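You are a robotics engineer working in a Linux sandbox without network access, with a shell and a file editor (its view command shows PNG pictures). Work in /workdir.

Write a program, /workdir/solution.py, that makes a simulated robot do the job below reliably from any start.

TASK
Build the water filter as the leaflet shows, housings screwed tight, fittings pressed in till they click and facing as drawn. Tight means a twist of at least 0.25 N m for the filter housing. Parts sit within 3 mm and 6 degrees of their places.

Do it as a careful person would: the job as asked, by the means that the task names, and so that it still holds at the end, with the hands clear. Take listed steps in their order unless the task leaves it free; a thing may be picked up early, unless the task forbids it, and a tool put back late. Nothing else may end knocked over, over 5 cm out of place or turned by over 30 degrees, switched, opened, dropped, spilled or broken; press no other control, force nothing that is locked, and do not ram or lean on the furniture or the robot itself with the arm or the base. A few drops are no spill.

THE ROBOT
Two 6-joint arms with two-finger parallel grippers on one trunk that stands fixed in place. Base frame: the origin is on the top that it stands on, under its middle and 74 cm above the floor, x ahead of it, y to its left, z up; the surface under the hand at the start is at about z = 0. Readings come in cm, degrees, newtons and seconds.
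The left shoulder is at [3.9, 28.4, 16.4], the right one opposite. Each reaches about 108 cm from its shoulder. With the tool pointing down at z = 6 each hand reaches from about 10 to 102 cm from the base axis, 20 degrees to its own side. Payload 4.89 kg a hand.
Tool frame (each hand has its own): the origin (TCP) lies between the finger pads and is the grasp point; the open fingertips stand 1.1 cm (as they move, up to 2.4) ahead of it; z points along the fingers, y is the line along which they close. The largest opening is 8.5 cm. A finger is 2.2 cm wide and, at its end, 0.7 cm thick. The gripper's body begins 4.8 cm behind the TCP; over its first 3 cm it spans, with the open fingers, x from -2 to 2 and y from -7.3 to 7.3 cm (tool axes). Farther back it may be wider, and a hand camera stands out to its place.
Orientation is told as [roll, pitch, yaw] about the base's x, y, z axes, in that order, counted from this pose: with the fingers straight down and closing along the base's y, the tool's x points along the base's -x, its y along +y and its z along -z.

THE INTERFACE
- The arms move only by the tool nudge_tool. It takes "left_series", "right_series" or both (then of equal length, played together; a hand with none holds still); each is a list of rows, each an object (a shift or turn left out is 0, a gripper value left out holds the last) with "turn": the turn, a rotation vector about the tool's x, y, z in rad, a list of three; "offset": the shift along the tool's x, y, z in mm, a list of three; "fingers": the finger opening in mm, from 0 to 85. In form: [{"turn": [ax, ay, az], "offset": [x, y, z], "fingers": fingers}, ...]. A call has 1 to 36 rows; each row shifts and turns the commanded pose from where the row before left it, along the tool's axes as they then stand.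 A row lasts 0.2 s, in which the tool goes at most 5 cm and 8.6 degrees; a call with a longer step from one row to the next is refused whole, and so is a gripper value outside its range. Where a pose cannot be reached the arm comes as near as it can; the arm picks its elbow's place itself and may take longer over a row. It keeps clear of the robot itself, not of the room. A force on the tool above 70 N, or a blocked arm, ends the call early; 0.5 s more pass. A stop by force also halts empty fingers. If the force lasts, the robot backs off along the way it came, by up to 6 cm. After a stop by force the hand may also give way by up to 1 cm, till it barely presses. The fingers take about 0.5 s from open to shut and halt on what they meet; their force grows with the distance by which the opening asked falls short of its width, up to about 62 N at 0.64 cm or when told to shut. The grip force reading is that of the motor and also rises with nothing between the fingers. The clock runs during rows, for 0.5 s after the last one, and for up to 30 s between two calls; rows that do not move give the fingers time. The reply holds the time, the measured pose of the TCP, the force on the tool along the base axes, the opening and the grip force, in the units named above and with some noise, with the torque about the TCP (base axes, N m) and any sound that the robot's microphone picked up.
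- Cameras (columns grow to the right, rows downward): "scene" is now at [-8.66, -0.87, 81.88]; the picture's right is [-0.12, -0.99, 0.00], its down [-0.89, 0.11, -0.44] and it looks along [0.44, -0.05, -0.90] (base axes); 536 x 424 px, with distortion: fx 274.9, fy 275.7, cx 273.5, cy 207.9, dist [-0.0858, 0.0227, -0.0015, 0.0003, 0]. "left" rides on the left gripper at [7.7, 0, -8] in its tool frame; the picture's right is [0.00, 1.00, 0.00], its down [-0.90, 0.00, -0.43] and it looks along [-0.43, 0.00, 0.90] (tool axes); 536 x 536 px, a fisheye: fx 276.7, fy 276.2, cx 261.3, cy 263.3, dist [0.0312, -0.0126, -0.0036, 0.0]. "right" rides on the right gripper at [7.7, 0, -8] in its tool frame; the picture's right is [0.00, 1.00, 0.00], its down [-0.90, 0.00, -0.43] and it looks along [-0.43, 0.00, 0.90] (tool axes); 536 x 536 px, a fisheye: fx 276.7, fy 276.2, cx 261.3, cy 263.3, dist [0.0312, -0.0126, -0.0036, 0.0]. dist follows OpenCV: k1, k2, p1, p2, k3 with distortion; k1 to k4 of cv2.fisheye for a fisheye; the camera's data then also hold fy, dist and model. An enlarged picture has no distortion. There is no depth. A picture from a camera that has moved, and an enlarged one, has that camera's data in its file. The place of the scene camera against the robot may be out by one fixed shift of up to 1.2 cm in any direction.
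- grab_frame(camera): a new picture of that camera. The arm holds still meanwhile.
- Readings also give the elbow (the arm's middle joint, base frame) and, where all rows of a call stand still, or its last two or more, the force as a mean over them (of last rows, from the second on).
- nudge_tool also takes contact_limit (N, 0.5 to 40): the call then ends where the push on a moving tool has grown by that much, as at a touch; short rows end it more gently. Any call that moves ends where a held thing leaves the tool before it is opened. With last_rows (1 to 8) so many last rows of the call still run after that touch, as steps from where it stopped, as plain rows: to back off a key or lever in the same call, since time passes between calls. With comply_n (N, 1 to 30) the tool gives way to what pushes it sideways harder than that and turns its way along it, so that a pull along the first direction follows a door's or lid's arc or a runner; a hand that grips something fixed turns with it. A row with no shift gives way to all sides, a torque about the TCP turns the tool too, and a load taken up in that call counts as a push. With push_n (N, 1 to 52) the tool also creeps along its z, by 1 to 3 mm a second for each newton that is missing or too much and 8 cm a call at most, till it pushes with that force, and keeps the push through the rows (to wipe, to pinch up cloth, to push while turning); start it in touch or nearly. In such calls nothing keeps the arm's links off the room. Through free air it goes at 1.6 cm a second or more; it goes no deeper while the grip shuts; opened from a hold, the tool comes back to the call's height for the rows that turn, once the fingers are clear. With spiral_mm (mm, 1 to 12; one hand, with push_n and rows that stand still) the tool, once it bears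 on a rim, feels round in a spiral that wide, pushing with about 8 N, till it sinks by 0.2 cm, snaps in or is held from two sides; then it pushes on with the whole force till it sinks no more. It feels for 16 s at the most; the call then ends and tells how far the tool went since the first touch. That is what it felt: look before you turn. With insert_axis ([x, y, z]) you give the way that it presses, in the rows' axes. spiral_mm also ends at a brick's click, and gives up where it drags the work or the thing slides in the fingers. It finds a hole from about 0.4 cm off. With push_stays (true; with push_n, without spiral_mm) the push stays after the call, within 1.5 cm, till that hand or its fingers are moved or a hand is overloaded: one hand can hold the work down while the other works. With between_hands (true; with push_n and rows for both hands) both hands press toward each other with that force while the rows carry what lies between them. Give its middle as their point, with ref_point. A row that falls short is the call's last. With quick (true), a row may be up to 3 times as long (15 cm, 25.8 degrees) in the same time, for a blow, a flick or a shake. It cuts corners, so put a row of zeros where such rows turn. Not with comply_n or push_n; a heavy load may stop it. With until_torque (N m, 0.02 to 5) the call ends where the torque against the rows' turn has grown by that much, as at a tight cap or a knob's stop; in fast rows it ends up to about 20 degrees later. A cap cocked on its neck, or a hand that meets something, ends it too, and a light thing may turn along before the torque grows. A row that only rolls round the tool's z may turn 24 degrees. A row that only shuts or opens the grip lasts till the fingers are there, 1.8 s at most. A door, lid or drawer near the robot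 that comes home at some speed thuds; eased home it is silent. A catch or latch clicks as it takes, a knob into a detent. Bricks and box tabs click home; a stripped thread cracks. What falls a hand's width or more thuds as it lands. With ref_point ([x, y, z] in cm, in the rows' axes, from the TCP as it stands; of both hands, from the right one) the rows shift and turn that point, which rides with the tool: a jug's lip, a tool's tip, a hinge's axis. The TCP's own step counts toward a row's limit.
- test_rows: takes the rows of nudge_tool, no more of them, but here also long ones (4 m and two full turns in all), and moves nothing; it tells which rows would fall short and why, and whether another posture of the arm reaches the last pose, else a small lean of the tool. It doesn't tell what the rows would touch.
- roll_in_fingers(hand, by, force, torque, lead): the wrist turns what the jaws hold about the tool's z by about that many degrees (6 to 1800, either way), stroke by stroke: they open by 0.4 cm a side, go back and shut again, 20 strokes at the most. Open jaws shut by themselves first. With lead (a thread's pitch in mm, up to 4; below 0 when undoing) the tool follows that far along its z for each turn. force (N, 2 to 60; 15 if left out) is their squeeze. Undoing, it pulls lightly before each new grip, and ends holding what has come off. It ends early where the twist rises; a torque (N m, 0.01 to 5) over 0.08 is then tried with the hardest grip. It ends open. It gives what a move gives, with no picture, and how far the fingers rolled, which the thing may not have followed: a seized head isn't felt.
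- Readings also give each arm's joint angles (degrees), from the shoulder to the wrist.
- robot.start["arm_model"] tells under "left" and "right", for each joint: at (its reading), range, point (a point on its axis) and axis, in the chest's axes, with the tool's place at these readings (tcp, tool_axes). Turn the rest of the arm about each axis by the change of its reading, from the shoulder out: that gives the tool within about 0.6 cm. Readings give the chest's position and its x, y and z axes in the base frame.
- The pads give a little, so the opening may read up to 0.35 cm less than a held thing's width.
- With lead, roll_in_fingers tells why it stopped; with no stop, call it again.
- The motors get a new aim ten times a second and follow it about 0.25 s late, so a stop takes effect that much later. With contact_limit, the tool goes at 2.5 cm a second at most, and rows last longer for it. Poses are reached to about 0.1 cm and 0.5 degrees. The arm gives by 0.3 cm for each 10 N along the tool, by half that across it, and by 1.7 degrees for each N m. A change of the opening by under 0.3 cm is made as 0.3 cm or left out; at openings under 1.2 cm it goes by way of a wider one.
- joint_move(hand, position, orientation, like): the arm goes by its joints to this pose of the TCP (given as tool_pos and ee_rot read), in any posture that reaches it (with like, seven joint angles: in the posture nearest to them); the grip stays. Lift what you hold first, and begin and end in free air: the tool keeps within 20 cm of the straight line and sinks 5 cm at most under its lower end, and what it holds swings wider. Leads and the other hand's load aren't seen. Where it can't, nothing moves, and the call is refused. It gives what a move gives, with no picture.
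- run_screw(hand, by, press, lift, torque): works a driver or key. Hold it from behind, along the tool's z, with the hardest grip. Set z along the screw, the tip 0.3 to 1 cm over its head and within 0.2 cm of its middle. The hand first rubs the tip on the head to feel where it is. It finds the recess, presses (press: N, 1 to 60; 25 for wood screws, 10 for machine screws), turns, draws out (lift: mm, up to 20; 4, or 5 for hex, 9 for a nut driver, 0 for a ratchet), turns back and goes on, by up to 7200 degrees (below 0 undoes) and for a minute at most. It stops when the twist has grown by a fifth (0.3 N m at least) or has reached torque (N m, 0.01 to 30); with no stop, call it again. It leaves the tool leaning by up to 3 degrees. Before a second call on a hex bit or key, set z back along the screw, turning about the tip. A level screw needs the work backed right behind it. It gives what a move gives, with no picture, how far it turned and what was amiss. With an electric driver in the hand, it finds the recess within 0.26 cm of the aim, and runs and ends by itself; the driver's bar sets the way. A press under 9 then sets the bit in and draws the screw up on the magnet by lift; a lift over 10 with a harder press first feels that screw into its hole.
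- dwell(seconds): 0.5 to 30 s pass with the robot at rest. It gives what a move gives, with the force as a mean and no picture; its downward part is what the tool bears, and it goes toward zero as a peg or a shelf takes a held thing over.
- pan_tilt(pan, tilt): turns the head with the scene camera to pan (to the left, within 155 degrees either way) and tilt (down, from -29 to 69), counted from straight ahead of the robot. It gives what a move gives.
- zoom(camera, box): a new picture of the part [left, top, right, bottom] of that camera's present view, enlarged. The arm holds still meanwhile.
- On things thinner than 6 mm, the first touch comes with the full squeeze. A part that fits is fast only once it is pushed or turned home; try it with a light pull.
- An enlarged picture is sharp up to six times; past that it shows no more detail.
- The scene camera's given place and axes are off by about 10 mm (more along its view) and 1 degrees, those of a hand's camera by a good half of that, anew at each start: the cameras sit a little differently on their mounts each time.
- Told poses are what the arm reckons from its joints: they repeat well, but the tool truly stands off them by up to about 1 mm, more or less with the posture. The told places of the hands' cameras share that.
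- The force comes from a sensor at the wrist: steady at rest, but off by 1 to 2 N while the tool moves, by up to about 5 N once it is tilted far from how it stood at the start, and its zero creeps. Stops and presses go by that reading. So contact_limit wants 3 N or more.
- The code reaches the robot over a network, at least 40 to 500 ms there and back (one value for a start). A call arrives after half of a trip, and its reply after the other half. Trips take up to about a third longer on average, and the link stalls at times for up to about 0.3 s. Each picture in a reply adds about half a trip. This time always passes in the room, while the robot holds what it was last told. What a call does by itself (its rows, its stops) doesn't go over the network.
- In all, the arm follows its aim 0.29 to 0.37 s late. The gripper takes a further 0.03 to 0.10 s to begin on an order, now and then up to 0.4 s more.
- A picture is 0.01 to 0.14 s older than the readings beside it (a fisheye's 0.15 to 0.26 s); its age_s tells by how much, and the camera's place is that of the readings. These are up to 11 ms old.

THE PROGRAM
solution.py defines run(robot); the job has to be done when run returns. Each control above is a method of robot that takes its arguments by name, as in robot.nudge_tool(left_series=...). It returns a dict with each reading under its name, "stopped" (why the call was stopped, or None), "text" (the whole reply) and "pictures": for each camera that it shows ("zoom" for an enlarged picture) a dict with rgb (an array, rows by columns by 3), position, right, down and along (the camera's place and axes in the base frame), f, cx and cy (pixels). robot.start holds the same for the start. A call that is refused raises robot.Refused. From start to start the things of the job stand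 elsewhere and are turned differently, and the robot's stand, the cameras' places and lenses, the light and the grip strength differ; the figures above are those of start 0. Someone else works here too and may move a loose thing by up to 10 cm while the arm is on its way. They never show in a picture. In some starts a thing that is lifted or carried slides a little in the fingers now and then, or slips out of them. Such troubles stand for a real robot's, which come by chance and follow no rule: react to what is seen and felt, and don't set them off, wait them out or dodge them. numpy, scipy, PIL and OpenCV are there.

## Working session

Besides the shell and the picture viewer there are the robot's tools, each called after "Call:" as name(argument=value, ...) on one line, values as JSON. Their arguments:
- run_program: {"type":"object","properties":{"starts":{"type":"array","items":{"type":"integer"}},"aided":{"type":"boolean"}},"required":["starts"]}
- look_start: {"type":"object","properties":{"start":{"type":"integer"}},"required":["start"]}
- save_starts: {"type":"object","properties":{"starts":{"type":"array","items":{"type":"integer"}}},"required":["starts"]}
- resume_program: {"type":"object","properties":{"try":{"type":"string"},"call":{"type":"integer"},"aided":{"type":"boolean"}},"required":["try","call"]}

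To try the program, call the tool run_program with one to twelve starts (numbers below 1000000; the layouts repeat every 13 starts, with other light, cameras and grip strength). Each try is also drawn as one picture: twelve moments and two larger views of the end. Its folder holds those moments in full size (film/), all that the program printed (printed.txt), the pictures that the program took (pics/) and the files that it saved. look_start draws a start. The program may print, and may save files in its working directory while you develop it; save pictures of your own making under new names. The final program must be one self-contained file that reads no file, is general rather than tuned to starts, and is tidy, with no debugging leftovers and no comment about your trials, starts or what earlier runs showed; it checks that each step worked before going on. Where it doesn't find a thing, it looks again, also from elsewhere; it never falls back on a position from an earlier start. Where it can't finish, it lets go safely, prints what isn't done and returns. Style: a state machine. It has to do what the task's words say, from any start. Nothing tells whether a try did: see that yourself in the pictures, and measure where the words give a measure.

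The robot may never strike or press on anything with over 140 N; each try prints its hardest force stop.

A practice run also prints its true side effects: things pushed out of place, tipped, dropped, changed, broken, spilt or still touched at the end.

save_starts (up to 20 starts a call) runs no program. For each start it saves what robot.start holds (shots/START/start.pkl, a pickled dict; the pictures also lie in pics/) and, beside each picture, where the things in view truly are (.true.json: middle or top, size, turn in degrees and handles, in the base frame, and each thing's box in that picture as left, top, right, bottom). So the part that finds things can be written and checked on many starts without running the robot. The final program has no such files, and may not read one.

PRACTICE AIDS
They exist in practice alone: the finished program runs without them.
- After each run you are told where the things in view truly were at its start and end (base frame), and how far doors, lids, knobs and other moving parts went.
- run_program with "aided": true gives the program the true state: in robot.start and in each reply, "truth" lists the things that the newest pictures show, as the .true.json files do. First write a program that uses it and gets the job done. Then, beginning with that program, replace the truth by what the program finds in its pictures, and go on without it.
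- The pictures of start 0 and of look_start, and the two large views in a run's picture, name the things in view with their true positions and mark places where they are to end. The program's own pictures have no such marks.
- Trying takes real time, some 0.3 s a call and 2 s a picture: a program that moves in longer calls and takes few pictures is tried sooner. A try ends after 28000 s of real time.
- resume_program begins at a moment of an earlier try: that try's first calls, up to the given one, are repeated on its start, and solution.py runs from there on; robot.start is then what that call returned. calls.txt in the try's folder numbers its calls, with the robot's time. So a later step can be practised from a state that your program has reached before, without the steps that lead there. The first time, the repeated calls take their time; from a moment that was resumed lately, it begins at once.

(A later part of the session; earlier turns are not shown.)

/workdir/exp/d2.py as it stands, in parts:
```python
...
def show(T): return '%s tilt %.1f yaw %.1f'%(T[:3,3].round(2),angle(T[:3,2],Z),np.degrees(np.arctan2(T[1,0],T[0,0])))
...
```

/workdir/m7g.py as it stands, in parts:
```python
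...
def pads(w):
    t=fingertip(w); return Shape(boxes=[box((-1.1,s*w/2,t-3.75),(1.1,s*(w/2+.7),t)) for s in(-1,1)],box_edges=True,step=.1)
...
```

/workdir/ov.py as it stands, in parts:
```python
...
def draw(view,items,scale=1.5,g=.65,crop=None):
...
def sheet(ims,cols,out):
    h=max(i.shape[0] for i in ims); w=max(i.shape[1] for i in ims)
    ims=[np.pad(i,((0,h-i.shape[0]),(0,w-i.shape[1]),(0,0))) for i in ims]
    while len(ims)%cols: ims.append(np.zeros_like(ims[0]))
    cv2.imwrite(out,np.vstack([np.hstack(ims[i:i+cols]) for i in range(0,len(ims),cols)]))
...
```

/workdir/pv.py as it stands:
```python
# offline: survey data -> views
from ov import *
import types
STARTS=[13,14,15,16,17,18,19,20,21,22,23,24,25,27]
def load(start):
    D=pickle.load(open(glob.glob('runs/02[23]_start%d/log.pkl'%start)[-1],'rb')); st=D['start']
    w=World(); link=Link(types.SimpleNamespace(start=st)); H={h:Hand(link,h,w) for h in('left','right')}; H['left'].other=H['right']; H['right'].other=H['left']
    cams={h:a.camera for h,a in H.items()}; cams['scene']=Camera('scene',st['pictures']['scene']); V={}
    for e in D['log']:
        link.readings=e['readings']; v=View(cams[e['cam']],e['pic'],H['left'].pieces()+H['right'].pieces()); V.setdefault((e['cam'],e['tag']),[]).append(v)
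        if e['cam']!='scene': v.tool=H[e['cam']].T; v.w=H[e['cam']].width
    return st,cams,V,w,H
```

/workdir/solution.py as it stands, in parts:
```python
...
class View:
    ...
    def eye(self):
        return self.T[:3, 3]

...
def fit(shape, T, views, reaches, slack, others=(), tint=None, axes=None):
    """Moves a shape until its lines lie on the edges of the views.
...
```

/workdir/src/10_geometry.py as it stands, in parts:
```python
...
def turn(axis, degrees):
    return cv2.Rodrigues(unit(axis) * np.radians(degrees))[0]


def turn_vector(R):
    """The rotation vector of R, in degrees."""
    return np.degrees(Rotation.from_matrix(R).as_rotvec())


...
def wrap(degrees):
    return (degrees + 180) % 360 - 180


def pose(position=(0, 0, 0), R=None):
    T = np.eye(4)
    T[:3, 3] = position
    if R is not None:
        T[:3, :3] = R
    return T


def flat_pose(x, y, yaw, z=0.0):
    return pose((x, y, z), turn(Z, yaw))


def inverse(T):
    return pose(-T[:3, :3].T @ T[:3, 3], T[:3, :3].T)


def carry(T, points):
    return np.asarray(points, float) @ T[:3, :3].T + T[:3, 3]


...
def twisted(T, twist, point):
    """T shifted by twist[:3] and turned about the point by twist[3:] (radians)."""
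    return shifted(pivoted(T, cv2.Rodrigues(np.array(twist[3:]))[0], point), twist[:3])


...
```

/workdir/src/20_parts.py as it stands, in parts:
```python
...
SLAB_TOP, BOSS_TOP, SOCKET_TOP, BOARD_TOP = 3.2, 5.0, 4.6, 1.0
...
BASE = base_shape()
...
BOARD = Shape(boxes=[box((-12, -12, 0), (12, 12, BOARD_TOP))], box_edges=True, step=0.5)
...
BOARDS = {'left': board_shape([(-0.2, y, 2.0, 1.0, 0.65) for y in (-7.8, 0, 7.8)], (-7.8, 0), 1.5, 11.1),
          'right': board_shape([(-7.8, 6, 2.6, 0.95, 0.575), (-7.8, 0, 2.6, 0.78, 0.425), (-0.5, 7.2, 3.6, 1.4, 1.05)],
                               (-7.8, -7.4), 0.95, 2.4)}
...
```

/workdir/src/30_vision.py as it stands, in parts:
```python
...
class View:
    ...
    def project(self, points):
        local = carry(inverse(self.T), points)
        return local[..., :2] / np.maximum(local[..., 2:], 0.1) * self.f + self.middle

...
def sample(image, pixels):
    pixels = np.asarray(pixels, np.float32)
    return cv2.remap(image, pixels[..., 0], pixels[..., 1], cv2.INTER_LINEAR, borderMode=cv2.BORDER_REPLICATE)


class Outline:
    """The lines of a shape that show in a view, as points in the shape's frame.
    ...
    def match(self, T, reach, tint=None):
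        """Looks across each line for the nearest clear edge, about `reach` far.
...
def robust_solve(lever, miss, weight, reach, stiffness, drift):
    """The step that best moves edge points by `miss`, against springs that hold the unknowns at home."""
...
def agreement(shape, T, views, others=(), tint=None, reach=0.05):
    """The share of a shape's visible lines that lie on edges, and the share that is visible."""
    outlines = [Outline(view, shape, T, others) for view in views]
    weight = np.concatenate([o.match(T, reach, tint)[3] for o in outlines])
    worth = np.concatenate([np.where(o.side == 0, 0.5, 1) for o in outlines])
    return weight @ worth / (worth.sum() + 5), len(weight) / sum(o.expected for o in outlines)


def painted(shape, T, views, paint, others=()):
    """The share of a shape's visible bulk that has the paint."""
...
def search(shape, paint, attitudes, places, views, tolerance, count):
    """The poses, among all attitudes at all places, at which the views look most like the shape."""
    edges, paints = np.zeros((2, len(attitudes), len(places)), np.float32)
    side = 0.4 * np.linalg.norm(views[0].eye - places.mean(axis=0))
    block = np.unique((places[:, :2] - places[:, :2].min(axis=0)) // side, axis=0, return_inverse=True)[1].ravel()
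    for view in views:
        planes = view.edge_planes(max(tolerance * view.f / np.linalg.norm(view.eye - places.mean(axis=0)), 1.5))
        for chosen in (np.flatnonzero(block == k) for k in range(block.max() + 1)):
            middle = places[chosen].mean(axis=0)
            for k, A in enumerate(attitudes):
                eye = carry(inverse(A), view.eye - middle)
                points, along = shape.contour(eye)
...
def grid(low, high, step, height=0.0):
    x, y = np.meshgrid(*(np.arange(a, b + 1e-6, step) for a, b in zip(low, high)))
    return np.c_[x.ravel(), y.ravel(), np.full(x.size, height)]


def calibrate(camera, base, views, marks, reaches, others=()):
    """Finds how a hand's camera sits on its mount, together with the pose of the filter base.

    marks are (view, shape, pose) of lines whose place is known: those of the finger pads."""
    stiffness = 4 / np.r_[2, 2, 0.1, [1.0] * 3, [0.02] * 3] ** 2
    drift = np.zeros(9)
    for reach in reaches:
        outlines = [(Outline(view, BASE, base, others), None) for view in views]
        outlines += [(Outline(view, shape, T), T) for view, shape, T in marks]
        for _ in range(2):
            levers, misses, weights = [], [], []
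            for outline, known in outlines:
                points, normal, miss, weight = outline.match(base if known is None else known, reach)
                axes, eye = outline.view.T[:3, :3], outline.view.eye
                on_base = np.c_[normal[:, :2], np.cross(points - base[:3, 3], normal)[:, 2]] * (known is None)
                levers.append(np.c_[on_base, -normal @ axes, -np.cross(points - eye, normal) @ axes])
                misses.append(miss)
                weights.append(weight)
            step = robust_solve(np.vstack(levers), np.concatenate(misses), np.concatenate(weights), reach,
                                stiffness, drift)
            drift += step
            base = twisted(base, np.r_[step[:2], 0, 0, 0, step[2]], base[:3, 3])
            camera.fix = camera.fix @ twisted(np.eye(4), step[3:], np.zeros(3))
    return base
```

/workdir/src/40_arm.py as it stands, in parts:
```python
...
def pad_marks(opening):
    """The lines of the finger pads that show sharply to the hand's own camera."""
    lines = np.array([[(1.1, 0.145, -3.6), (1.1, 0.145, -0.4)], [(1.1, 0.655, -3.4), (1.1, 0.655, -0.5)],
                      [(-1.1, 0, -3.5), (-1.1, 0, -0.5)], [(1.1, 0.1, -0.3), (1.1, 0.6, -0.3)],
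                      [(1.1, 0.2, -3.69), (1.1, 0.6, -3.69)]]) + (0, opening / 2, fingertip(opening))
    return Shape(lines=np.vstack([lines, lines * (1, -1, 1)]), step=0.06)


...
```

View /workdir/v/a.png

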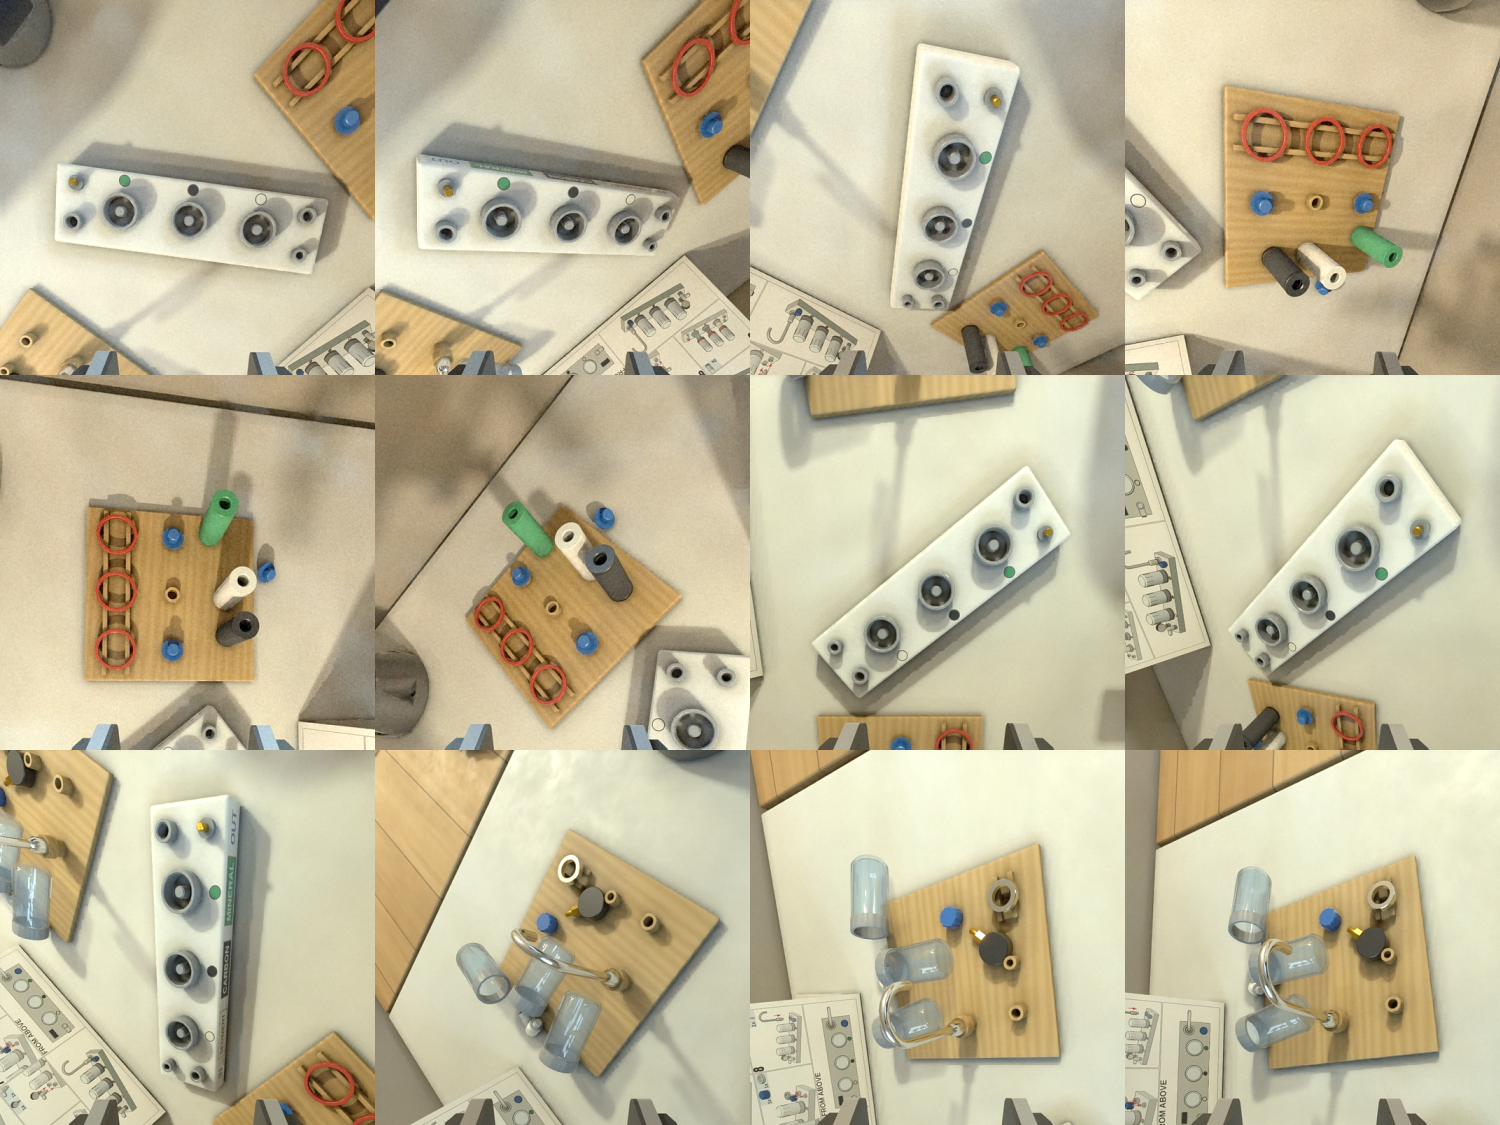

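```bash
cd /workdir && cat > t4.py <<'EOF'
from pv import *
out={}
def best(shape,C,vs,reaches,slack,reach,paint=None):
    C=[fit(shape,T,vs,reaches,slack) for T in C]; sc=[agreement(shape,T,vs,reach=reach)[0]*(painted(shape,T,vs,paint) if paint else 1) for T in C]
    return C[np.argmax(sc)],np.sort(sc)[::-1].round(2)
for s in STARTS[int(sys.argv[1])::2]:
    st,cams,V,w,H=load(s); vs=V['scene','scene']; t=time.time(); b=[t for t in st['truth'] if 'base' in t['name']][0]
    B,_=best(BASE,search(BASE,'any',[flat_pose(0,0,y) for y in range(0,360,4)],grid((15,-22),(48,22),.7),vs[:1],.5,6),vs[:1],[.5,.3,.15],(1,1,.01,.01,.01,5),.12)
    R=dict(scene_base=B)
    for h,v,sg in (('left',vs[1],1),('right',vs[2],-1)):
        R['scene_'+h],_=best(BOARD,search(BOARD,'wood',[flat_pose(0,0,y) for y in range(-44,46,4)],grid((22,14),(52,48),.8)*(1,sg,1),[v],.6,4),[v],[.6,.3,.15],(1,1,.01,.01,.01,5),.15,'wood')
    for h in('left','right'):
        bv=V[h,'base']; m=V[h,'pad'][0]; m.robot_pieces=[]; res=[]
        for flip in ((0,180) if h=='left' else (0,)):
            cams[h].fix=np.eye(4); B0=B@flat_pose(0,0,flip)
            if h=='left':
                C=search(BASE,'any',[pose(R=B0[:3,:3])@flat_pose(0,0,y) for y in range(-6,7,2)],grid(B0[:2,3]-4,B0[:2,3]+4,.4),bv[:1],.4,1); B0=C[0]
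            B1=calibrate(cams[h],B0,bv,[],[1,.6,.4,.25,.15,.08]); B1=calibrate(cams[h],B1,bv,[(m,pad_marks(m.w),m.tool)],[.12,.08,.05,.04])
            res.append((agreement(BASE,B1,bv)[0],B1,cams[h].fix.copy()))
        res.sort(key=lambda r:-r[0]); B=res[0][1]; cams[h].fix=res[0][2]; R['fix'+h]=res[0][2]; R['base'+h]=B
        top=carry(B,[(x,y,SLAB_TOP) for x in(-11.7,-4.25,4.25,11.7) for y in(-3.5,0,3.5)]); col=np.vstack([sample(v.rgb,v.project(top)[None])[0] for v in bv]); 
        R['white'+h]=np.percentile(col,60,axis=0)
        print(s,h,show(B),np.round([r[0] for r in res],2),'err',B[:2,3]-b['centre'][:2],'%.1f'%wrap(np.degrees(np.arctan2(B[1,0],B[0,0]))-b['yaw']),'white',R['white'+h],cams[h].white)
        zv=V[h,'zone']; T0=R['scene_'+h]
        C=search(BOARDS[h],'any',[pose(R=T0[:3,:3])@flat_pose(0,0,y) for y in range(-6,7,2)],grid(T0[:2,3]-3.5,T0[:2,3]+3.5,.35),zv,.35,3)
        T,sc=best(BOARDS[h],C,zv,[.3,.15,.08],(.5,.5,.01,.01,.01,2),.08); R['board'+h]=T
        print('    board',show(T),sc,'scene',show(T0),'%.1f'%(time.time()-t))
    pickle.dump(R,open('cache/cal%d.pkl'%s,'wb'))
EOF
mkdir -p cache; (python3 t4.py 0 > cache/o0.txt 2>&1 &) ; python3 t4.py 1 > cache/o1.txt 2>&1; sleep 3; cat cache/o0.txt cache/o1.txt
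```

```text
13 left [28.76 -3.45  0.  ] tilt 0.0 yaw 160.4 [0.87 0.76] err [ 0.355 -0.349] 0.4 white [145. 153. 152.] [109. 111. 106.]
    board [36.97 28.05 -0.  ] tilt 0.0 yaw 0.6 [0.7  0.62 0.56] scene [37.36 27.1   0.  ] tilt 0.0 yaw 0.3 3.7
13 right [28.75 -3.48  0.  ] tilt 0.0 yaw 160.1 [0.67] err [ 0.354 -0.378] 0.1 white [137. 142. 134.] [131. 130. 120.]
    board [ 37.14 -35.03  -0.  ] tilt 0.0 yaw -0.1 [0.54 0.42 0.4 ] scene [ 37.87 -37.88   0.  ] tilt 0.0 yaw 0.4 5.1
15 left [27.98 -1.32  0.  ] tilt 0.0 yaw -35.5 [0.78 0.66] err [-0.122 -0.019] 0.5 white [179. 176. 174.] [150. 144. 137.]
    board [38.16 27.7  -0.02] tilt 0.0 yaw -0.5 [0.78 0.58 0.54] scene [38.98 26.96  0.  ] tilt 0.0 yaw -0.9 3.6
15 right [28.06 -1.32  0.  ] tilt 0.0 yaw -36.1 [0.77] err [-0.039 -0.017] -0.1 white [151. 151. 151.] [147. 143. 138.]
    board [ 37.07 -35.53  -0.  ] tilt 0.0 yaw 0.2 [0.69 0.57 0.5 ] scene [ 37.84 -36.41   0.  ] tilt 0.0 yaw 0.1 4.9
17 left [25.6  -7.56  0.  ] tilt 0.0 yaw -11.0 [0.84 0.73] err [ 0.001 -0.062] 0.0 white [148. 159. 158.] [122. 126. 121.]
    board [37.04 28.4  -0.01] tilt 0.0 yaw 0.1 [0.82 0.63 0.56] scene [38.06 27.45 -0.  ] tilt 0.0 yaw 0.1 3.4
17 right [25.48 -7.43  0.  ] tilt 0.0 yaw -11.2 [0.8] err [-0.116  0.074] -0.2 white [122. 126. 122.] [121. 118. 108.]
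    board [ 36.88 -35.39  -0.01] tilt 0.0 yaw -0.1 [0.73 0.55 0.52] scene [ 38.16 -36.02  -0.  ] tilt 0.0 yaw -0.2 4.7
19 left [25.21 -6.22  0.  ] tilt 0.0 yaw 161.3 [0.85 0.73] err [ 0.014 -0.018] 0.3 white [151. 157. 155.] [126. 128. 122.]
    board [33.12 28.94  0.01] tilt 0.0 yaw 1.2 [0.79 0.61 0.58] scene [34.88 29.19  0.  ] tilt 0.0 yaw 0.8 3.4
19 right [25.21 -6.13  0.  ] tilt 0.0 yaw 160.9 [0.78] err [0.006 0.068] -0.1 white [138. 154. 157.] [132. 140. 135.]
    board [ 31.88 -35.46  -0.  ] tilt 0.0 yaw -0.1 [0.69 0.5  0.48] scene [ 33.32 -36.55  -0.  ] tilt 0.0 yaw -0.0 4.8
21 left [31.38  5.38  0.  ] tilt 0.0 yaw 19.4 [0.83 0.7 ] err [0.084 0.076] 0.4 white [149. 154. 149.] [110. 107.  96.]
    board [38.13 38.2  -0.  ] tilt 0.0 yaw 2.6 [0.81 0.59 0.58] scene [38.72 37.79 -0.  ] tilt 0.0 yaw 2.7 3.4
21 right [31.27  5.41  0.  ] tilt 0.0 yaw 19.0 [0.84] err [-0.032  0.105] 0.0 white [149. 148. 143.] [152. 147. 138.]
    board [ 36.33 -24.94  -0.01] tilt 0.0 yaw 3.0 [0.79 0.63 0.53] scene [ 36.95 -25.23  -0.  ] tilt 0.0 yaw 3.2 4.7
23 left [32.05 -1.54  0.  ] tilt 0.0 yaw -19.7 [0.85 0.71] err [0.053 0.063] 0.3 white [197. 200. 197.] [165. 161. 151.]
    board [37.15 25.39 -0.  ] tilt 0.0 yaw -0.5 [0.82 0.62 0.62] scene [36.48 25.63 -0.  ] tilt 0.0 yaw 0.2 3.5
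23 right [32.2  -1.67  0.  ] tilt 0.0 yaw -19.2 [0.81] err [ 0.199 -0.065] 0.8 white [180. 187. 187.] [172. 175. 170.]
    board [ 40.08 -39.11  -0.01] tilt 0.0 yaw 1.6 [0.74 0.57 0.56] scene [ 40.01 -38.49  -0.  ] tilt 0.0 yaw 1.8 4.8
25 left [29.91  6.04  0.  ] tilt 0.0 yaw -33.4 [0.69 0.62] err [0.611 0.138] -1.4 white [149. 149. 141.] [137. 131. 115.]
    board [36.29 38.75  0.  ] tilt 0.0 yaw -2.3 [0.68 0.61 0.59] scene [35.29 40.33 -0.  ] tilt 0.0 yaw 1.7 3.4
25 right [29.5   5.91  0.  ] tilt 0.0 yaw -36.7 [0.39] err [0.195 0.01 ] -4.7 white [135. 136. 126.] [149. 143. 124.]
    board [ 37.08 -26.    -0.  ] tilt 0.0 yaw -2.0 [0.51 0.41 0.41] scene [ 36.2  -25.24  -0.  ] tilt 0.0 yaw 0.5 4.8
14 left [31.82 -1.01  0.  ] tilt 0.0 yaw -142.1 [0.8  0.69] err [0.021 0.088] -0.1 white [123. 121. 106.] [111. 103.  83.]
    board [37.05 28.52 -0.  ] tilt 0.0 yaw -0.1 [0.78 0.63 0.6 ] scene [36.8  27.37 -0.  ] tilt 0.0 yaw -0.5 3.6
14 right [31.85 -1.15  0.  ] tilt 0.0 yaw -141.7 [0.81] err [ 0.049 -0.045] 0.3 white [97. 99. 85.] [104. 101.  83.]
    board [ 35.93 -34.24  -0.  ] tilt 0.0 yaw 7.1 [0.78 0.55 0.44] scene [ 32.07 -35.61   0.  ] tilt 0.0 yaw 6.1 5.1
16 left [25.21 -2.05  0.  ] tilt 0.0 yaw -146.0 [0.71 0.65] err [-0.185  0.145] 0.0 white [151. 160. 151.] [67. 67. 58.]
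    board [37.12 26.67 -0.01] tilt 0.0 yaw 2.6 [0.74 0.58 0.55] scene [37.96 26.33  0.  ] tilt 0.0 yaw 2.0 3.6
16 right [25.34 -2.13  0.  ] tilt 0.0 yaw -146.4 [0.84] err [-0.063  0.072] -0.4 white [189. 193. 180.] [184. 184. 166.]
    board [ 37.73 -33.92  -0.01] tilt 0.0 yaw -3.4 [0.74 0.52 0.5 ] scene [ 38.32 -34.57   0.  ] tilt 0.0 yaw -3.6 4.9
18 left [32.25 -5.72  0.  ] tilt 0.0 yaw -159.6 [0.82 0.71] err [0.047 0.079] 0.4 white [152. 156. 152.] [105. 105.  95.]
    board [37.64 27.34 -0.  ] tilt 0.0 yaw 5.0 [0.75 0.64 0.58] scene [35.84 28.74  0.  ] tilt 0.0 yaw 7.1 3.4
18 right [32.03 -5.84  0.  ] tilt 0.0 yaw -159.8 [0.86] err [-0.166 -0.037] 0.2 white [157. 165. 161.] [144. 144. 133.]
    board [ 37.88 -35.29  -0.01] tilt 0.0 yaw -2.6 [0.76 0.51 0.5 ] scene [ 37.08 -34.01  -0.  ] tilt 0.0 yaw -2.0 4.7
20 left [25.73 -0.18  0.  ] tilt 0.0 yaw -179.3 [0.85 0.71] err [ 0.034 -0.076] -0.3 white [160. 162. 152.] [140. 134. 119.]
    board [36.98 28.39  0.  ] tilt 0.0 yaw -0.4 [0.81 0.67 0.52] scene [39.17 27.31 -0.  ] tilt 0.0 yaw -0.8 3.5
20 right [25.32  0.8   0.  ] tilt 0.0 yaw 179.2 [0.54] err [-0.383  0.901] -1.8 white [145. 143. 130.] [142. 135. 115.]
    board [ 36.27 -34.27   0.  ] tilt 0.0 yaw 0.4 [0.61 0.55 0.47] scene [ 38.63 -36.38  -0.  ] tilt 0.0 yaw 1.1 4.8
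22 left [26.21 -2.6   0.  ] tilt 0.0 yaw -38.5 [0.84 0.73] err [0.01  0.099] 0.5 white [141. 144. 140.] [110. 103.  89.]
    board [36.99 28.57 -0.  ] tilt 0.0 yaw -0.0 [0.82 0.68 0.58] scene [35.82 30.28  0.  ] tilt 0.0 yaw 0.2 3.4
22 right [26.89 -3.31  0.  ] tilt 0.0 yaw -37.8 [0.54] err [ 0.693 -0.61 ] 1.2 white [145. 143. 130.] [156. 146. 129.]
    board [ 37.89 -36.51  -0.  ] tilt 0.0 yaw 0.5 [0.5  0.45 0.44] scene [ 36.02 -34.54   0.  ] tilt 0.0 yaw 0.3 4.7
24 left [23.96 -3.26  0.  ] tilt 0.0 yaw 22.2 [0.72 0.64] err [ 0.058 -0.155] 0.2 white [132. 135. 127.] [109. 113. 105.]
    board [32.14 33.75  0.  ] tilt 0.0 yaw 0.4 [0.76 0.62 0.6 ] scene [32.32 35.44  0.  ] tilt 0.0 yaw -0.1 3.4
24 right [23.81 -3.36  0.  ] tilt 0.0 yaw 22.4 [0.63] err [-0.087 -0.264] 0.4 white [112. 116. 110.] [104. 107.  99.]
    board [ 32.2  -30.71  -0.  ] tilt 0.0 yaw -0.2 [0.6  0.45 0.45] scene [ 31.8  -29.32   0.  ] tilt 0.0 yaw -0.0 4.8
27 left [31.75 -1.1   0.  ] tilt 0.0 yaw -141.8 [0.83 0.71] err [-0.049  0.001] 0.2 white [180. 187. 176.] [128. 126. 110.]
    board [37.   28.45 -0.01] tilt 0.0 yaw 0.3 [0.78 0.63 0.55] scene [37.07 29.94 -0.  ] tilt 0.0 yaw -0.0 3.5
27 right [31.52 -1.11  0.  ] tilt 0.0 yaw -142.0 [0.86] err [-0.278 -0.005] -0.0 white [177. 188. 182.] [156. 159. 148.]
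    board [ 35.69 -34.2   -0.01] tilt 0.0 yaw 6.8 [0.79 0.54 0.53] scene [ 35.79 -31.71  -0.  ] tilt 0.0 yaw 6.0 4.8
```

```bash
cd /workdir && python3 - <<'EOF'
s=open('src/30_vision.py').read()
i=s.index('def calibrate(')
s=s[:i]+'''def spot(shape, T, views, span, yaws, tolerance, paint='any', count=3):
    """Finds a flat-lying shape within `span` of T. Returns its agreement and its pose."""
    attitudes = [pose(R=turn(Z, yaw) @ T[:3, :3]) for yaw in yaws]
    places = grid(T[:2, 3] - span, T[:2, 3] + span, 1.2 * tolerance, T[2, 3])
    slack = (2 * tolerance, 2 * tolerance, 0.01, 0.01, 0.01, 3)
    found = [fit(shape, T, views, tolerance * np.array([1, 0.5, 0.25]), slack)
             for T in search(shape, paint, attitudes, places, views, tolerance, count)]
    return max(((agreement(shape, T, views, reach=tolerance / 4)[0] * painted(shape, T, views, paint), T) for T in found),
               key=lambda pair: pair[0])


def calibrate(camera, base, views, pad_view, pads, tool):
    """Finds how a hand's camera sits on its mount, together with the pose of the filter base.

    The base is first found in each view alone. The lines of the finger pads, which stand at the
    tool's pose, join in at the end."""
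    camera.fix = np.eye(4)
    sightings = [inverse(view.T) @ fit(BASE, spot(BASE, base, [view], 4, range(-8, 9, 2), 0.3)[1], [view], [0.15, 0.1],
                                       (1, 1, 1, 1, 1, 2)) for view in views]
    stiffness, drift = 4 / np.r_[4, 4, 0.2, [1.0] * 3, [0.02] * 3] ** 2, np.zeros(9)
    for stage, reach in enumerate([1, 0.3, 0.15, 0.08, 0.16, 0.12, 0.08, 0.05, 0.04]):
        outlines = [Outline(view, BASE, base) for view in views] + [Outline(pad_view, pads, tool)] * (stage > 3)
        for _ in range(2):
            levers, misses, weights = [], [], []
            for k, outline in enumerate(outlines):
                points, normal, miss, weight = outline.match(base if k < len(views) else tool, reach)
                axes, eye = outline.view.T[:3, :3], outline.view.eye
                if stage < 2:
                    miss = ((carry(outline.view.T @ sightings[k], outline.points) - points) * normal).sum(axis=1)
                    weight = np.ones(len(miss))
                on_base = np.c_[normal[:, :2], np.cross(points - base[:3, 3], normal)[:, 2]] * (k < len(views))
                levers.append(np.c_[on_base, -normal @ axes, -np.cross(points - eye, normal) @ axes])
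                misses.append(miss)
                weights.append(weight)
            step = robust_solve(np.vstack(levers), np.concatenate(misses), np.concatenate(weights), reach,
                                stiffness, drift)
            drift += step
            base = twisted(base, np.r_[step[:2], 0, 0, 0, step[2]], base[:3, 3])
            camera.fix = camera.fix @ twisted(np.eye(4), step[3:], np.zeros(3))
    return base
'''
open('src/30_vision.py','w').write(s)
s=open('t4.py').read()
a=s.index("        for flip in"); b=s.index("        top=carry")
s=s[:a]+'''        if h=='left':
            r=[spot(BASE,B@flat_pose(0,0,f),[v],4,range(-8,9,2),.3) for f in(0,180) for v in bv[:1]]; B=max(r,key=lambda p:p[0])[1]; print('flip',np.round([p[0] for p in r],2))
        B=calibrate(cams[h],B,bv,m,pad_marks(m.w),m.tool); res=[(agreement(BASE,B,bv)[0],),(agreement(pad_marks(m.w),m.tool,[m],reach=.02)[0],)]; R['fix'+h]=cams[h].fix; R['base'+h]=B
'''+s[b:]
s=s.replace(",'white',R['white'+h],cams[h].white",",cams[h].fix[:3,3].round(2),turn_vector(cams[h].fix[:3,:3]).round(2)").replace("'scene',show(T0),","").replace("print('    board',show(T),sc","print('    board',sc")
open('t4.py','w').write(s)
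EOF
(python3 t4.py 0 > cache/o0.txt 2>&1 &) ; python3 t4.py 1 > cache/o1.txt 2>&1; sleep 3; cat cache/o0.txt cache/o1.txt | sed 's/ tilt.*yaw [-0-9.]*//' | awk '/board/{printf " %s\n",$0;next}{printf "%s ",$0}'
```

```text
flip [0.8  0.71] 13 left [28.77 -3.46 -0.  ] [0.87 0.47] err [ 0.368 -0.357] 0.1 [-0.49  0.71 -0.14] [ 0.43 -0.06  0.03]      board [0.72 0.62 0.55] 4.4
13 right [28.35 -3.13 -0.  ] [0.77 0.87] err [-0.051 -0.031] 0.3 [-0.12 -0.28 -1.06] [ 0.3  -0.24  0.02]      board [0.71 0.48 0.44] 6.9
flip [0.6  0.55] 15 left [27.98 -1.32 -0.  ] [0.78 0.91] err [-0.123 -0.023] -0.2 [ 0.16 -0.31 -1.15] [-0.34  0.38  0.15]      board [0.78 0.55 0.54] 4.1
15 right [28.06 -1.32 -0.  ] [0.77 0.87] err [-0.038 -0.017] -0.1 [ 0.05 -0.22 -1.47] [ 0.01  0.36 -0.02]      board [0.69 0.57 0.5 ] 6.5
flip [0.63 0.59] 17 left [25.6  -7.56 -0.  ] [0.84 0.93] err [-0.001 -0.062] 0.0 [ 0.32  0.26 -1.27] [-0.92 -0.07 -0.47]      board [0.82 0.63 0.56] 3.9
17 right [25.48 -7.43 -0.  ] [0.8  0.88] err [-0.117  0.074] -0.2 [-0.23  0.38  0.13] [-0.5   0.01  0.54]      board [0.73 0.55 0.51] 6.2
flip [0.64 0.65] 19 left [25.23 -6.2   0.  ] [0.73 0.87] err [ 0.031 -0.001] -179.7 [-0.27 -0.36  0.55] [ 0.04 -0.4  -0.19]      board [0.79 0.6  0.57] 3.9
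19 right [25.2  -6.12  0.  ] [0.67 0.87] err [0.    0.084] -179.8 [-0.19  0.03 -0.17] [-0.51 -0.11 -0.34]      board [0.7  0.51 0.47] 6.2
flip [0.66 0.62] 21 left [31.38  5.38 -0.  ] [0.83 0.86] err [0.084 0.076] 0.4 [-0.38  0.    0.83] [ 0.36 -0.08  0.25]      board [0.81 0.59 0.58] 4.1
21 right [31.27  5.41 -0.  ] [0.84 0.93] err [-0.032  0.106] 0.0 [-0.05 -0.12  0.54] [ 0.16 -0.08 -0.11]      board [0.79 0.63 0.53] 6.9
flip [0.67 0.58] 23 left [32.05 -1.54 -0.  ] [0.85 0.9 ] err [0.053 0.064] 0.3 [ 0.16 -0.48 -0.91] [-0.42  0.01 -0.04]      board [0.82 0.63 0.62] 4.7
23 right [32.2  -1.67 -0.  ] [0.81 0.91] err [ 0.199 -0.066] 0.8 [-0.08  0.65  0.44] [-0.14  0.23  0.04]      board [0.74 0.57 0.56] 7.4
flip [0.71 0.65] 25 left [29.23  5.87  0.  ] [0.8 0.9] err [-0.072 -0.032] 0.6 [-0.42 -0.7   0.29] [ 0.01 -0.22 -0.86]      board [0.8  0.6  0.58] 4.8
25 right [29.19  5.97  0.  ] [0.79 0.86] err [-0.111  0.07 ] 0.3 [0.25 0.73 0.65] [-0.23 -0.25 -0.44]      board [0.71 0.67 0.44] 7.6
flip [0.79 0.69] 14 left [31.82 -1.01 -0.  ] [0.8 0.9] err [0.021 0.088] -0.1 [ 0.18 -0.36 -0.1 ] [-0.23 -0.31 -0.26]      board [0.78 0.63 0.6 ] 4.1
14 right [31.85 -1.15 -0.  ] [0.81 0.9 ] err [ 0.049 -0.046] 0.3 [ 0.09 -0.12  0.35] [-0.3   0.49 -0.54]      board [0.78 0.55 0.44] 6.6
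flip [0.68 0.66] 16 left [25.44 -2.15  0.  ] [0.79 0.8 ] err [0.038 0.046] -0.5 [-0.26  0.23  0.68] [-0.39  0.02 -0.49]      board [0.78 0.58 0.56] 4.0
16 right [25.34 -2.13  0.  ] [0.84 0.91] err [-0.061  0.071] -0.5 [-0.25  0.06  0.94] [-0.16  0.32 -0.1 ]      board [0.74 0.5  0.5 ] 6.3
flip [0.74 0.67] 18 left [32.25 -5.72 -0.  ] [0.82 0.87] err [0.046 0.078] 0.3 [-0.02  0.59 -0.32] [ 0.01  0.   -0.02]      board [0.75 0.64 0.58] 3.8
18 right [32.03 -5.84 -0.  ] [0.86 0.93] err [-0.168 -0.037] 0.1 [-0.08 -0.21 -0.03] [-0.64 -0.25  0.02]      board [0.76 0.51 0.5 ] 6.1
flip [0.68 0.64] 20 left [25.73 -0.16 -0.  ] [0.85 0.84] err [ 0.032 -0.063] 0.5 [-0.11  0.61 -0.3 ] [-0.21  0.65 -0.16]      board [0.81 0.67 0.67] 3.8
20 right [25.69 -0.17 -0.  ] [0.83 0.88] err [-0.007 -0.069] -0.1 [-0.47  0.53  0.8 ] [-0.16 -0.12 -0.4 ]      board [0.77 0.58 0.53] 6.1
flip [0.65 0.69] 22 left [26.21 -2.6  -0.  ] [0.84 0.87] err [0.01  0.099] 0.5 [ 0.13 -0.08 -0.81] [-0.18 -0.19 -0.25]      board [0.82 0.63 0.61] 3.9
22 right [26.23 -2.72 -0.  ] [0.81 0.94] err [ 0.026 -0.023] 0.4 [ 0.73 -0.66 -0.25] [ 0.52 -0.27 -0.26]      board [0.73 0.52 0.5 ] 6.3
flip [0.77 0.61] 24 left [23.85 -3.05 -0.  ] [0.79 0.87] err [-0.054  0.051] -0.1 [ 0.27  0.13 -0.02] [-0.09  0.6  -0.57]      board [0.79 0.62 0.6 ] 4.0
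24 right [23.89 -3.2  -0.  ] [0.76 0.92] err [-0.01  -0.104] -0.4 [-0.27 -0.18 -1.27] [ 0.08 -0.56  0.05]      board [0.7  0.51 0.47] 6.5
flip [0.66 0.69] 27 left [31.75 -1.1   0.  ] [0.83 0.85] err [-0.048  0.001] 0.3 [0.28 0.07 0.82] [ 0.4   0.49 -0.05]      board [0.78 0.63 0.56] 4.2
27 right [31.52 -1.1   0.  ] [0.86 0.4 ] err [-0.28  -0.004] 0.0 [-0.87  0.72 -0.34] [0.14 1.5  0.48]      board [0.79 0.77 0.54] 6.7
```

```bash
cd /workdir && python3 - <<'EOF'
s=open('src/30_vision.py').read()
i=s.index('def calibrate(')
s=s[:i]+'''def facing(base, view):
    """The base's pose or that pose turned end for end, whichever has the black dot where it shows."""
    dots = carry(base, [(dx, side * 3.7 + dy, SLAB_TOP) for side in (-1, 1) for dx in (-0.2, 0.2) for dy in (-0.2, 0.2)])
    front, back = sample(view.tones, view.project(dots)[None]).reshape(2, -1).mean(axis=1)
    return base if front < back else base @ flat_pose(0, 0, 180)


def adjust(camera, base, sights, reaches, anchors=None):
    """Moves the camera on its mount, and the base on the table, until the sights agree with the pictures.

    A sight is (view, shape, pose), with no pose for the base. With anchors (for each sight, where the
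    shape stands before the camera), these take the place of the pictures."""
    stiffness, drift = 4 / np.r_[4, 4, 0.2, [1.0] * 3, [0.02] * 3] ** 2, np.zeros(9)
    for reach in np.repeat(reaches, 2):
        levers, misses, weights = [], [], []
        for k, (view, shape, known) in enumerate(sights):
            T = base if known is None else known
            outline = Outline(view, shape, T)
            points, normal, miss, weight = outline.match(T, reach)
            if anchors:
                miss, weight = ((carry(view.T @ anchors[k], outline.points) - points) * normal).sum(axis=1), weight * 0 + 1
            on_base = np.c_[normal[:, :2], np.cross(points - base[:3, 3], normal)[:, 2]] * (known is None)
            levers.append(np.c_[on_base, -normal @ view.T[:3, :3], -np.cross(points - view.eye, normal) @ view.T[:3, :3]])
            misses.append(miss)
            weights.append(weight)
        step = robust_solve(np.vstack(levers), np.concatenate(misses), np.concatenate(weights), reach, stiffness, drift)
        drift += step
        base = twisted(base, np.r_[step[:2], 0, 0, 0, step[2]], base[:3, 3])
        camera.fix = camera.fix @ twisted(np.eye(4), step[3:], np.zeros(3))
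    return base


def calibrate(camera, base, views, pad_view, pads, tool):
    """Finds how a hand's camera sits on its mount, from views of the base and of the finger pads.

    Returns the base's pose, and how well the worse of the two then agrees with the pictures."""
    camera.fix = np.eye(4)
    seen = [facing(spot(BASE, base, [view], 4, range(-8, 9, 2), 0.3)[1], view) for view in views]
    anchors = [inverse(view.T) @ fit(BASE, T, [view], [0.15, 0.1], (1, 1, 1, 1, 1, 2)) for view, T in zip(views, seen)]
    sights = [(view, BASE, None) for view in views]
    base = adjust(camera, adjust(camera, seen[0], sights, [1, 0.3], anchors), sights, [0.15, 0.08])
    places = carry(tool, grid((-1, -1), (1, 1), 0.04))
    seen = [fit(pads, T, [pad_view], [0.05, 0.03], (0.2, 0.2, 0.5, 0.1, 0.1, 0.5), axes=tool[:3, :3])
            for T in search(pads, 'any', [pose(R=tool[:3, :3])], places, [pad_view], 0.04, 6)]
    seen = [base] * len(views) + [max(seen, key=lambda T: agreement(pads, T, [pad_view], reach=0.02)[0])]
    sights.append((pad_view, pads, tool))
    base = adjust(camera, base, sights, [0.2], [inverse(view.T) @ T for (view, _, _), T in zip(sights, seen)])
    base = adjust(camera, base, sights, [0.08, 0.05, 0.04])
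    top = carry(base, [(x, y, SLAB_TOP) for x in (-11.7, -4.25, 4.25, 11.7) for y in (-3.5, 0, 3.5)])
    camera.white = np.percentile(np.vstack([sample(view.rgb, view.project(top)[None])[0] for view in views]), 60, axis=0)
    return base, min(agreement(BASE, base, views)[0], agreement(pads, tool, [pad_view], reach=0.02)[0])
'''
s=s.replace("    side = 0.4 * np.linalg.norm(views[0].eye - places.mean(axis=0))","    side = 0.4 * np.linalg.norm(views[0].eye - places.mean(axis=0))")
open('src/30_vision.py','w').write(s)
s=open('t4.py').read()
a=s.index("        if h=='left':"); b=s.index("        B=calibrate")
s=s[:a]+s[b:].replace("B=calibrate(","B,q=calibrate(")
open('t4.py','w').write(s)
EOF
(python3 t4.py 0 > cache/o0.txt 2>&1 &) ; python3 t4.py 1 > cache/o1.txt 2>&1; sleep 3; cat cache/o0.txt cache/o1.txt | sed 's/ \[[-0-9. ]*\] tilt.*yaw [-0-9.]*//' | awk '/board/{printf " %s\n",$0;next}{printf "%s ",$0}'
```

```text
13 left [0.86 0.91] err [0.174 0.111] -0.0 [-0.25  0.15 -0.26] [ 0.28 -0.13  0.14]      board [0.79 0.65 0.56] 4.7
13 right [0.77 0.87] err [-0.052 -0.031] 0.3 [-0.12 -0.28 -1.06] [ 0.3  -0.24  0.04]      board [0.71 0.49 0.48] 7.7
15 left [0.78 0.91] err [-0.123 -0.023] -0.2 [ 0.16 -0.31 -1.15] [-0.34  0.39  0.12]      board [0.78 0.55 0.54] 4.5
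15 right [0.77 0.87] err [-0.038 -0.017] -0.1 [ 0.04 -0.22 -1.48] [ 0.01  0.39 -0.09]      board [0.69 0.57 0.5 ] 7.6
17 left [0.84 0.93] err [ 0.001 -0.062] 0.0 [ 0.32  0.26 -1.27] [-0.92 -0.06 -0.48]      board [0.82 0.63 0.56] 4.9
17 right [0.8  0.88] err [-0.115  0.074] -0.3 [-0.22  0.38  0.13] [-0.51 -0.02  0.6 ]      board [0.73 0.55 0.52] 8.2
19 left [0.76 0.46] err [-0.221 -0.386] 0.6 [-0.2  -0.61  0.48] [ 0.23 -0.52 -0.69]      board [0.75 0.52 0.51] 4.8
19 right [0.78 0.87] err [0.006 0.069] -0.1 [-0.16 -0.   -0.13] [-0.54 -0.2  -0.16]      board [0.69 0.5  0.48] 7.9
21 left [0.83 0.86] err [0.084 0.076] 0.4 [-0.37  0.    0.83] [ 0.36 -0.09  0.27]      board [0.81 0.59 0.58] 4.7
21 right [0.84 0.93] err [-0.032  0.105] 0.0 [-0.05 -0.12  0.54] [ 0.16 -0.08 -0.11]      board [0.79 0.63 0.53] 7.9
23 left [0.85 0.9 ] err [0.053 0.064] 0.2 [ 0.16 -0.48 -0.91] [-0.42  0.01 -0.03]      board [0.82 0.63 0.62] 4.6
23 right [0.81 0.9 ] err [ 0.201 -0.065] 0.8 [-0.09  0.65  0.44] [-0.14  0.27 -0.02]      board [0.74 0.57 0.56] 7.7
25 left [0.8  0.89] err [-0.071 -0.034] 0.8 [-0.46 -0.69  0.29] [ 0.01 -0.13 -1.07]      board [0.79 0.62 0.57] 4.7
25 right [0.79 0.86] err [-0.111  0.071] 0.4 [0.24 0.73 0.65] [-0.23 -0.22 -0.52]      board [0.71 0.58 0.46] 7.7
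14 left [0.8 0.9] err [0.021 0.088] -0.1 [ 0.17 -0.36 -0.1 ] [-0.23 -0.29 -0.32]      board [0.78 0.63 0.6 ] 5.0
14 right [0.81 0.9 ] err [ 0.049 -0.043] 0.4 [ 0.08 -0.12  0.34] [-0.3   0.52 -0.6 ]      board [0.78 0.55 0.44] 8.2
16 left [0.79 0.8 ] err [0.039 0.047] -0.3 [-0.28  0.23  0.68] [-0.39  0.08 -0.61]      board [0.77 0.59 0.56] 4.7
16 right [0.84 0.91] err [-0.062  0.072] -0.4 [-0.26  0.06  0.94] [-0.15  0.34 -0.14]      board [0.74 0.52 0.5 ] 7.8
18 left [0.82 0.87] err [0.046 0.077] 0.4 [-0.02  0.59 -0.32] [ 0.01  0.02 -0.06]      board [0.75 0.64 0.58] 4.7
18 right [0.86 0.93] err [-0.167 -0.038] 0.1 [-0.07 -0.22 -0.03] [-0.65 -0.27  0.04]      board [0.76 0.51 0.5 ] 7.7
20 left [0.85 0.84] err [ 0.032 -0.063] 0.5 [-0.11  0.61 -0.3 ] [-0.21  0.65 -0.16]      board [0.81 0.67 0.67] 4.6
20 right [0.83 0.88] err [-0.007 -0.069] -0.0 [-0.48  0.54  0.8 ] [-0.16 -0.1  -0.46]      board [0.77 0.58 0.53] 7.7
22 left [0.84 0.87] err [0.01  0.099] 0.5 [ 0.13 -0.08 -0.81] [-0.18 -0.19 -0.25]      board [0.82 0.63 0.61] 4.7
22 right [0.81 0.94] err [ 0.024 -0.023] 0.4 [ 0.73 -0.66 -0.25] [ 0.53 -0.28 -0.25]      board [0.73 0.51 0.5 ] 7.7
24 left [0.79 0.87] err [-0.053  0.05 ] 0.0 [ 0.25  0.12 -0.02] [-0.09  0.65 -0.69]      board [0.79 0.62 0.6 ] 4.5
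24 right [0.76 0.9 ] err [-0.004 -0.105] -0.6 [-0.23 -0.19 -1.27] [ 0.07 -0.67  0.29]      board [0.7  0.54 0.5 ] 7.4
27 left [0.83 0.85] err [-0.049  0.001] 0.3 [0.28 0.07 0.82] [ 0.4   0.5  -0.07]      board [0.78 0.63 0.6 ] 4.3
27 right [0.86 0.91] err [-0.285 -0.006] 0.5 [-0.31  0.73 -0.34] [ 0.16  0.92 -0.34]      board [0.78 0.71 0.53] 7.3
```

```bash
cd /workdir && python3 - <<'EOF'
s=open('src/30_vision.py').read()
s=s.replace('''    seen = [facing(spot(BASE, base, [view], 4, range(-8, 9, 2), 0.3)[1], view) for view in views]
''','''    base = facing(spot(BASE, base, views[:1], 4, range(-8, 9, 2), 0.3)[1], views[0])
    seen = [spot(BASE, base, [view], 3, range(-4, 5, 2), 0.3)[1] for view in views]
''')
open('src/30_vision.py','w').write(s)
EOF
sed -i 's/STARTS\[int(sys.argv\[1\])::2\]/[int(a) for a in sys.argv[1:]]/' t4.py; python3 t4.py 19
cat >> pv.py <<'EOF'
def ready(start):
    st,cams,V,w,H=load(start); R=pickle.load(open('cache/cal%d.pkl'%start,'rb'))
    for h in H: cams[h].fix=R['fix'+h]; cams[h].white=R['white'+h]; w.boards[h]=R['board'+h]
    w.base=R['baseleft']; return st,V,w,H
EOF
cat > t5.py <<'EOF'
from pv import *
ims=[]
for s in STARTS[:12]:
    st,V,w,H=ready(s); v=V[sys.argv[1],'zone'][0]
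    ims.append(draw(v,[],crop=(carry(w.boards[sys.argv[1]],[3,0,2]),36,400)))
sheet(ims,4,'v/a.png')
EOF
python3 t5.py right
```

```text
19 left [25.21 -6.22  0.  ] tilt 0.0 yaw 161.3 [0.85 0.87] err [ 0.015 -0.018] 0.3 [-0.29 -0.36  0.56] [ 0.05 -0.33 -0.31]
    board [0.79 0.61 0.58] 4.5
19 right [25.2  -6.13 -0.  ] tilt 0.0 yaw 160.9 [0.78 0.87] err [0.005 0.07 ] -0.1 [-0.16 -0.   -0.13] [-0.54 -0.2  -0.16]
    board [0.69 0.51 0.48] 7.5
```

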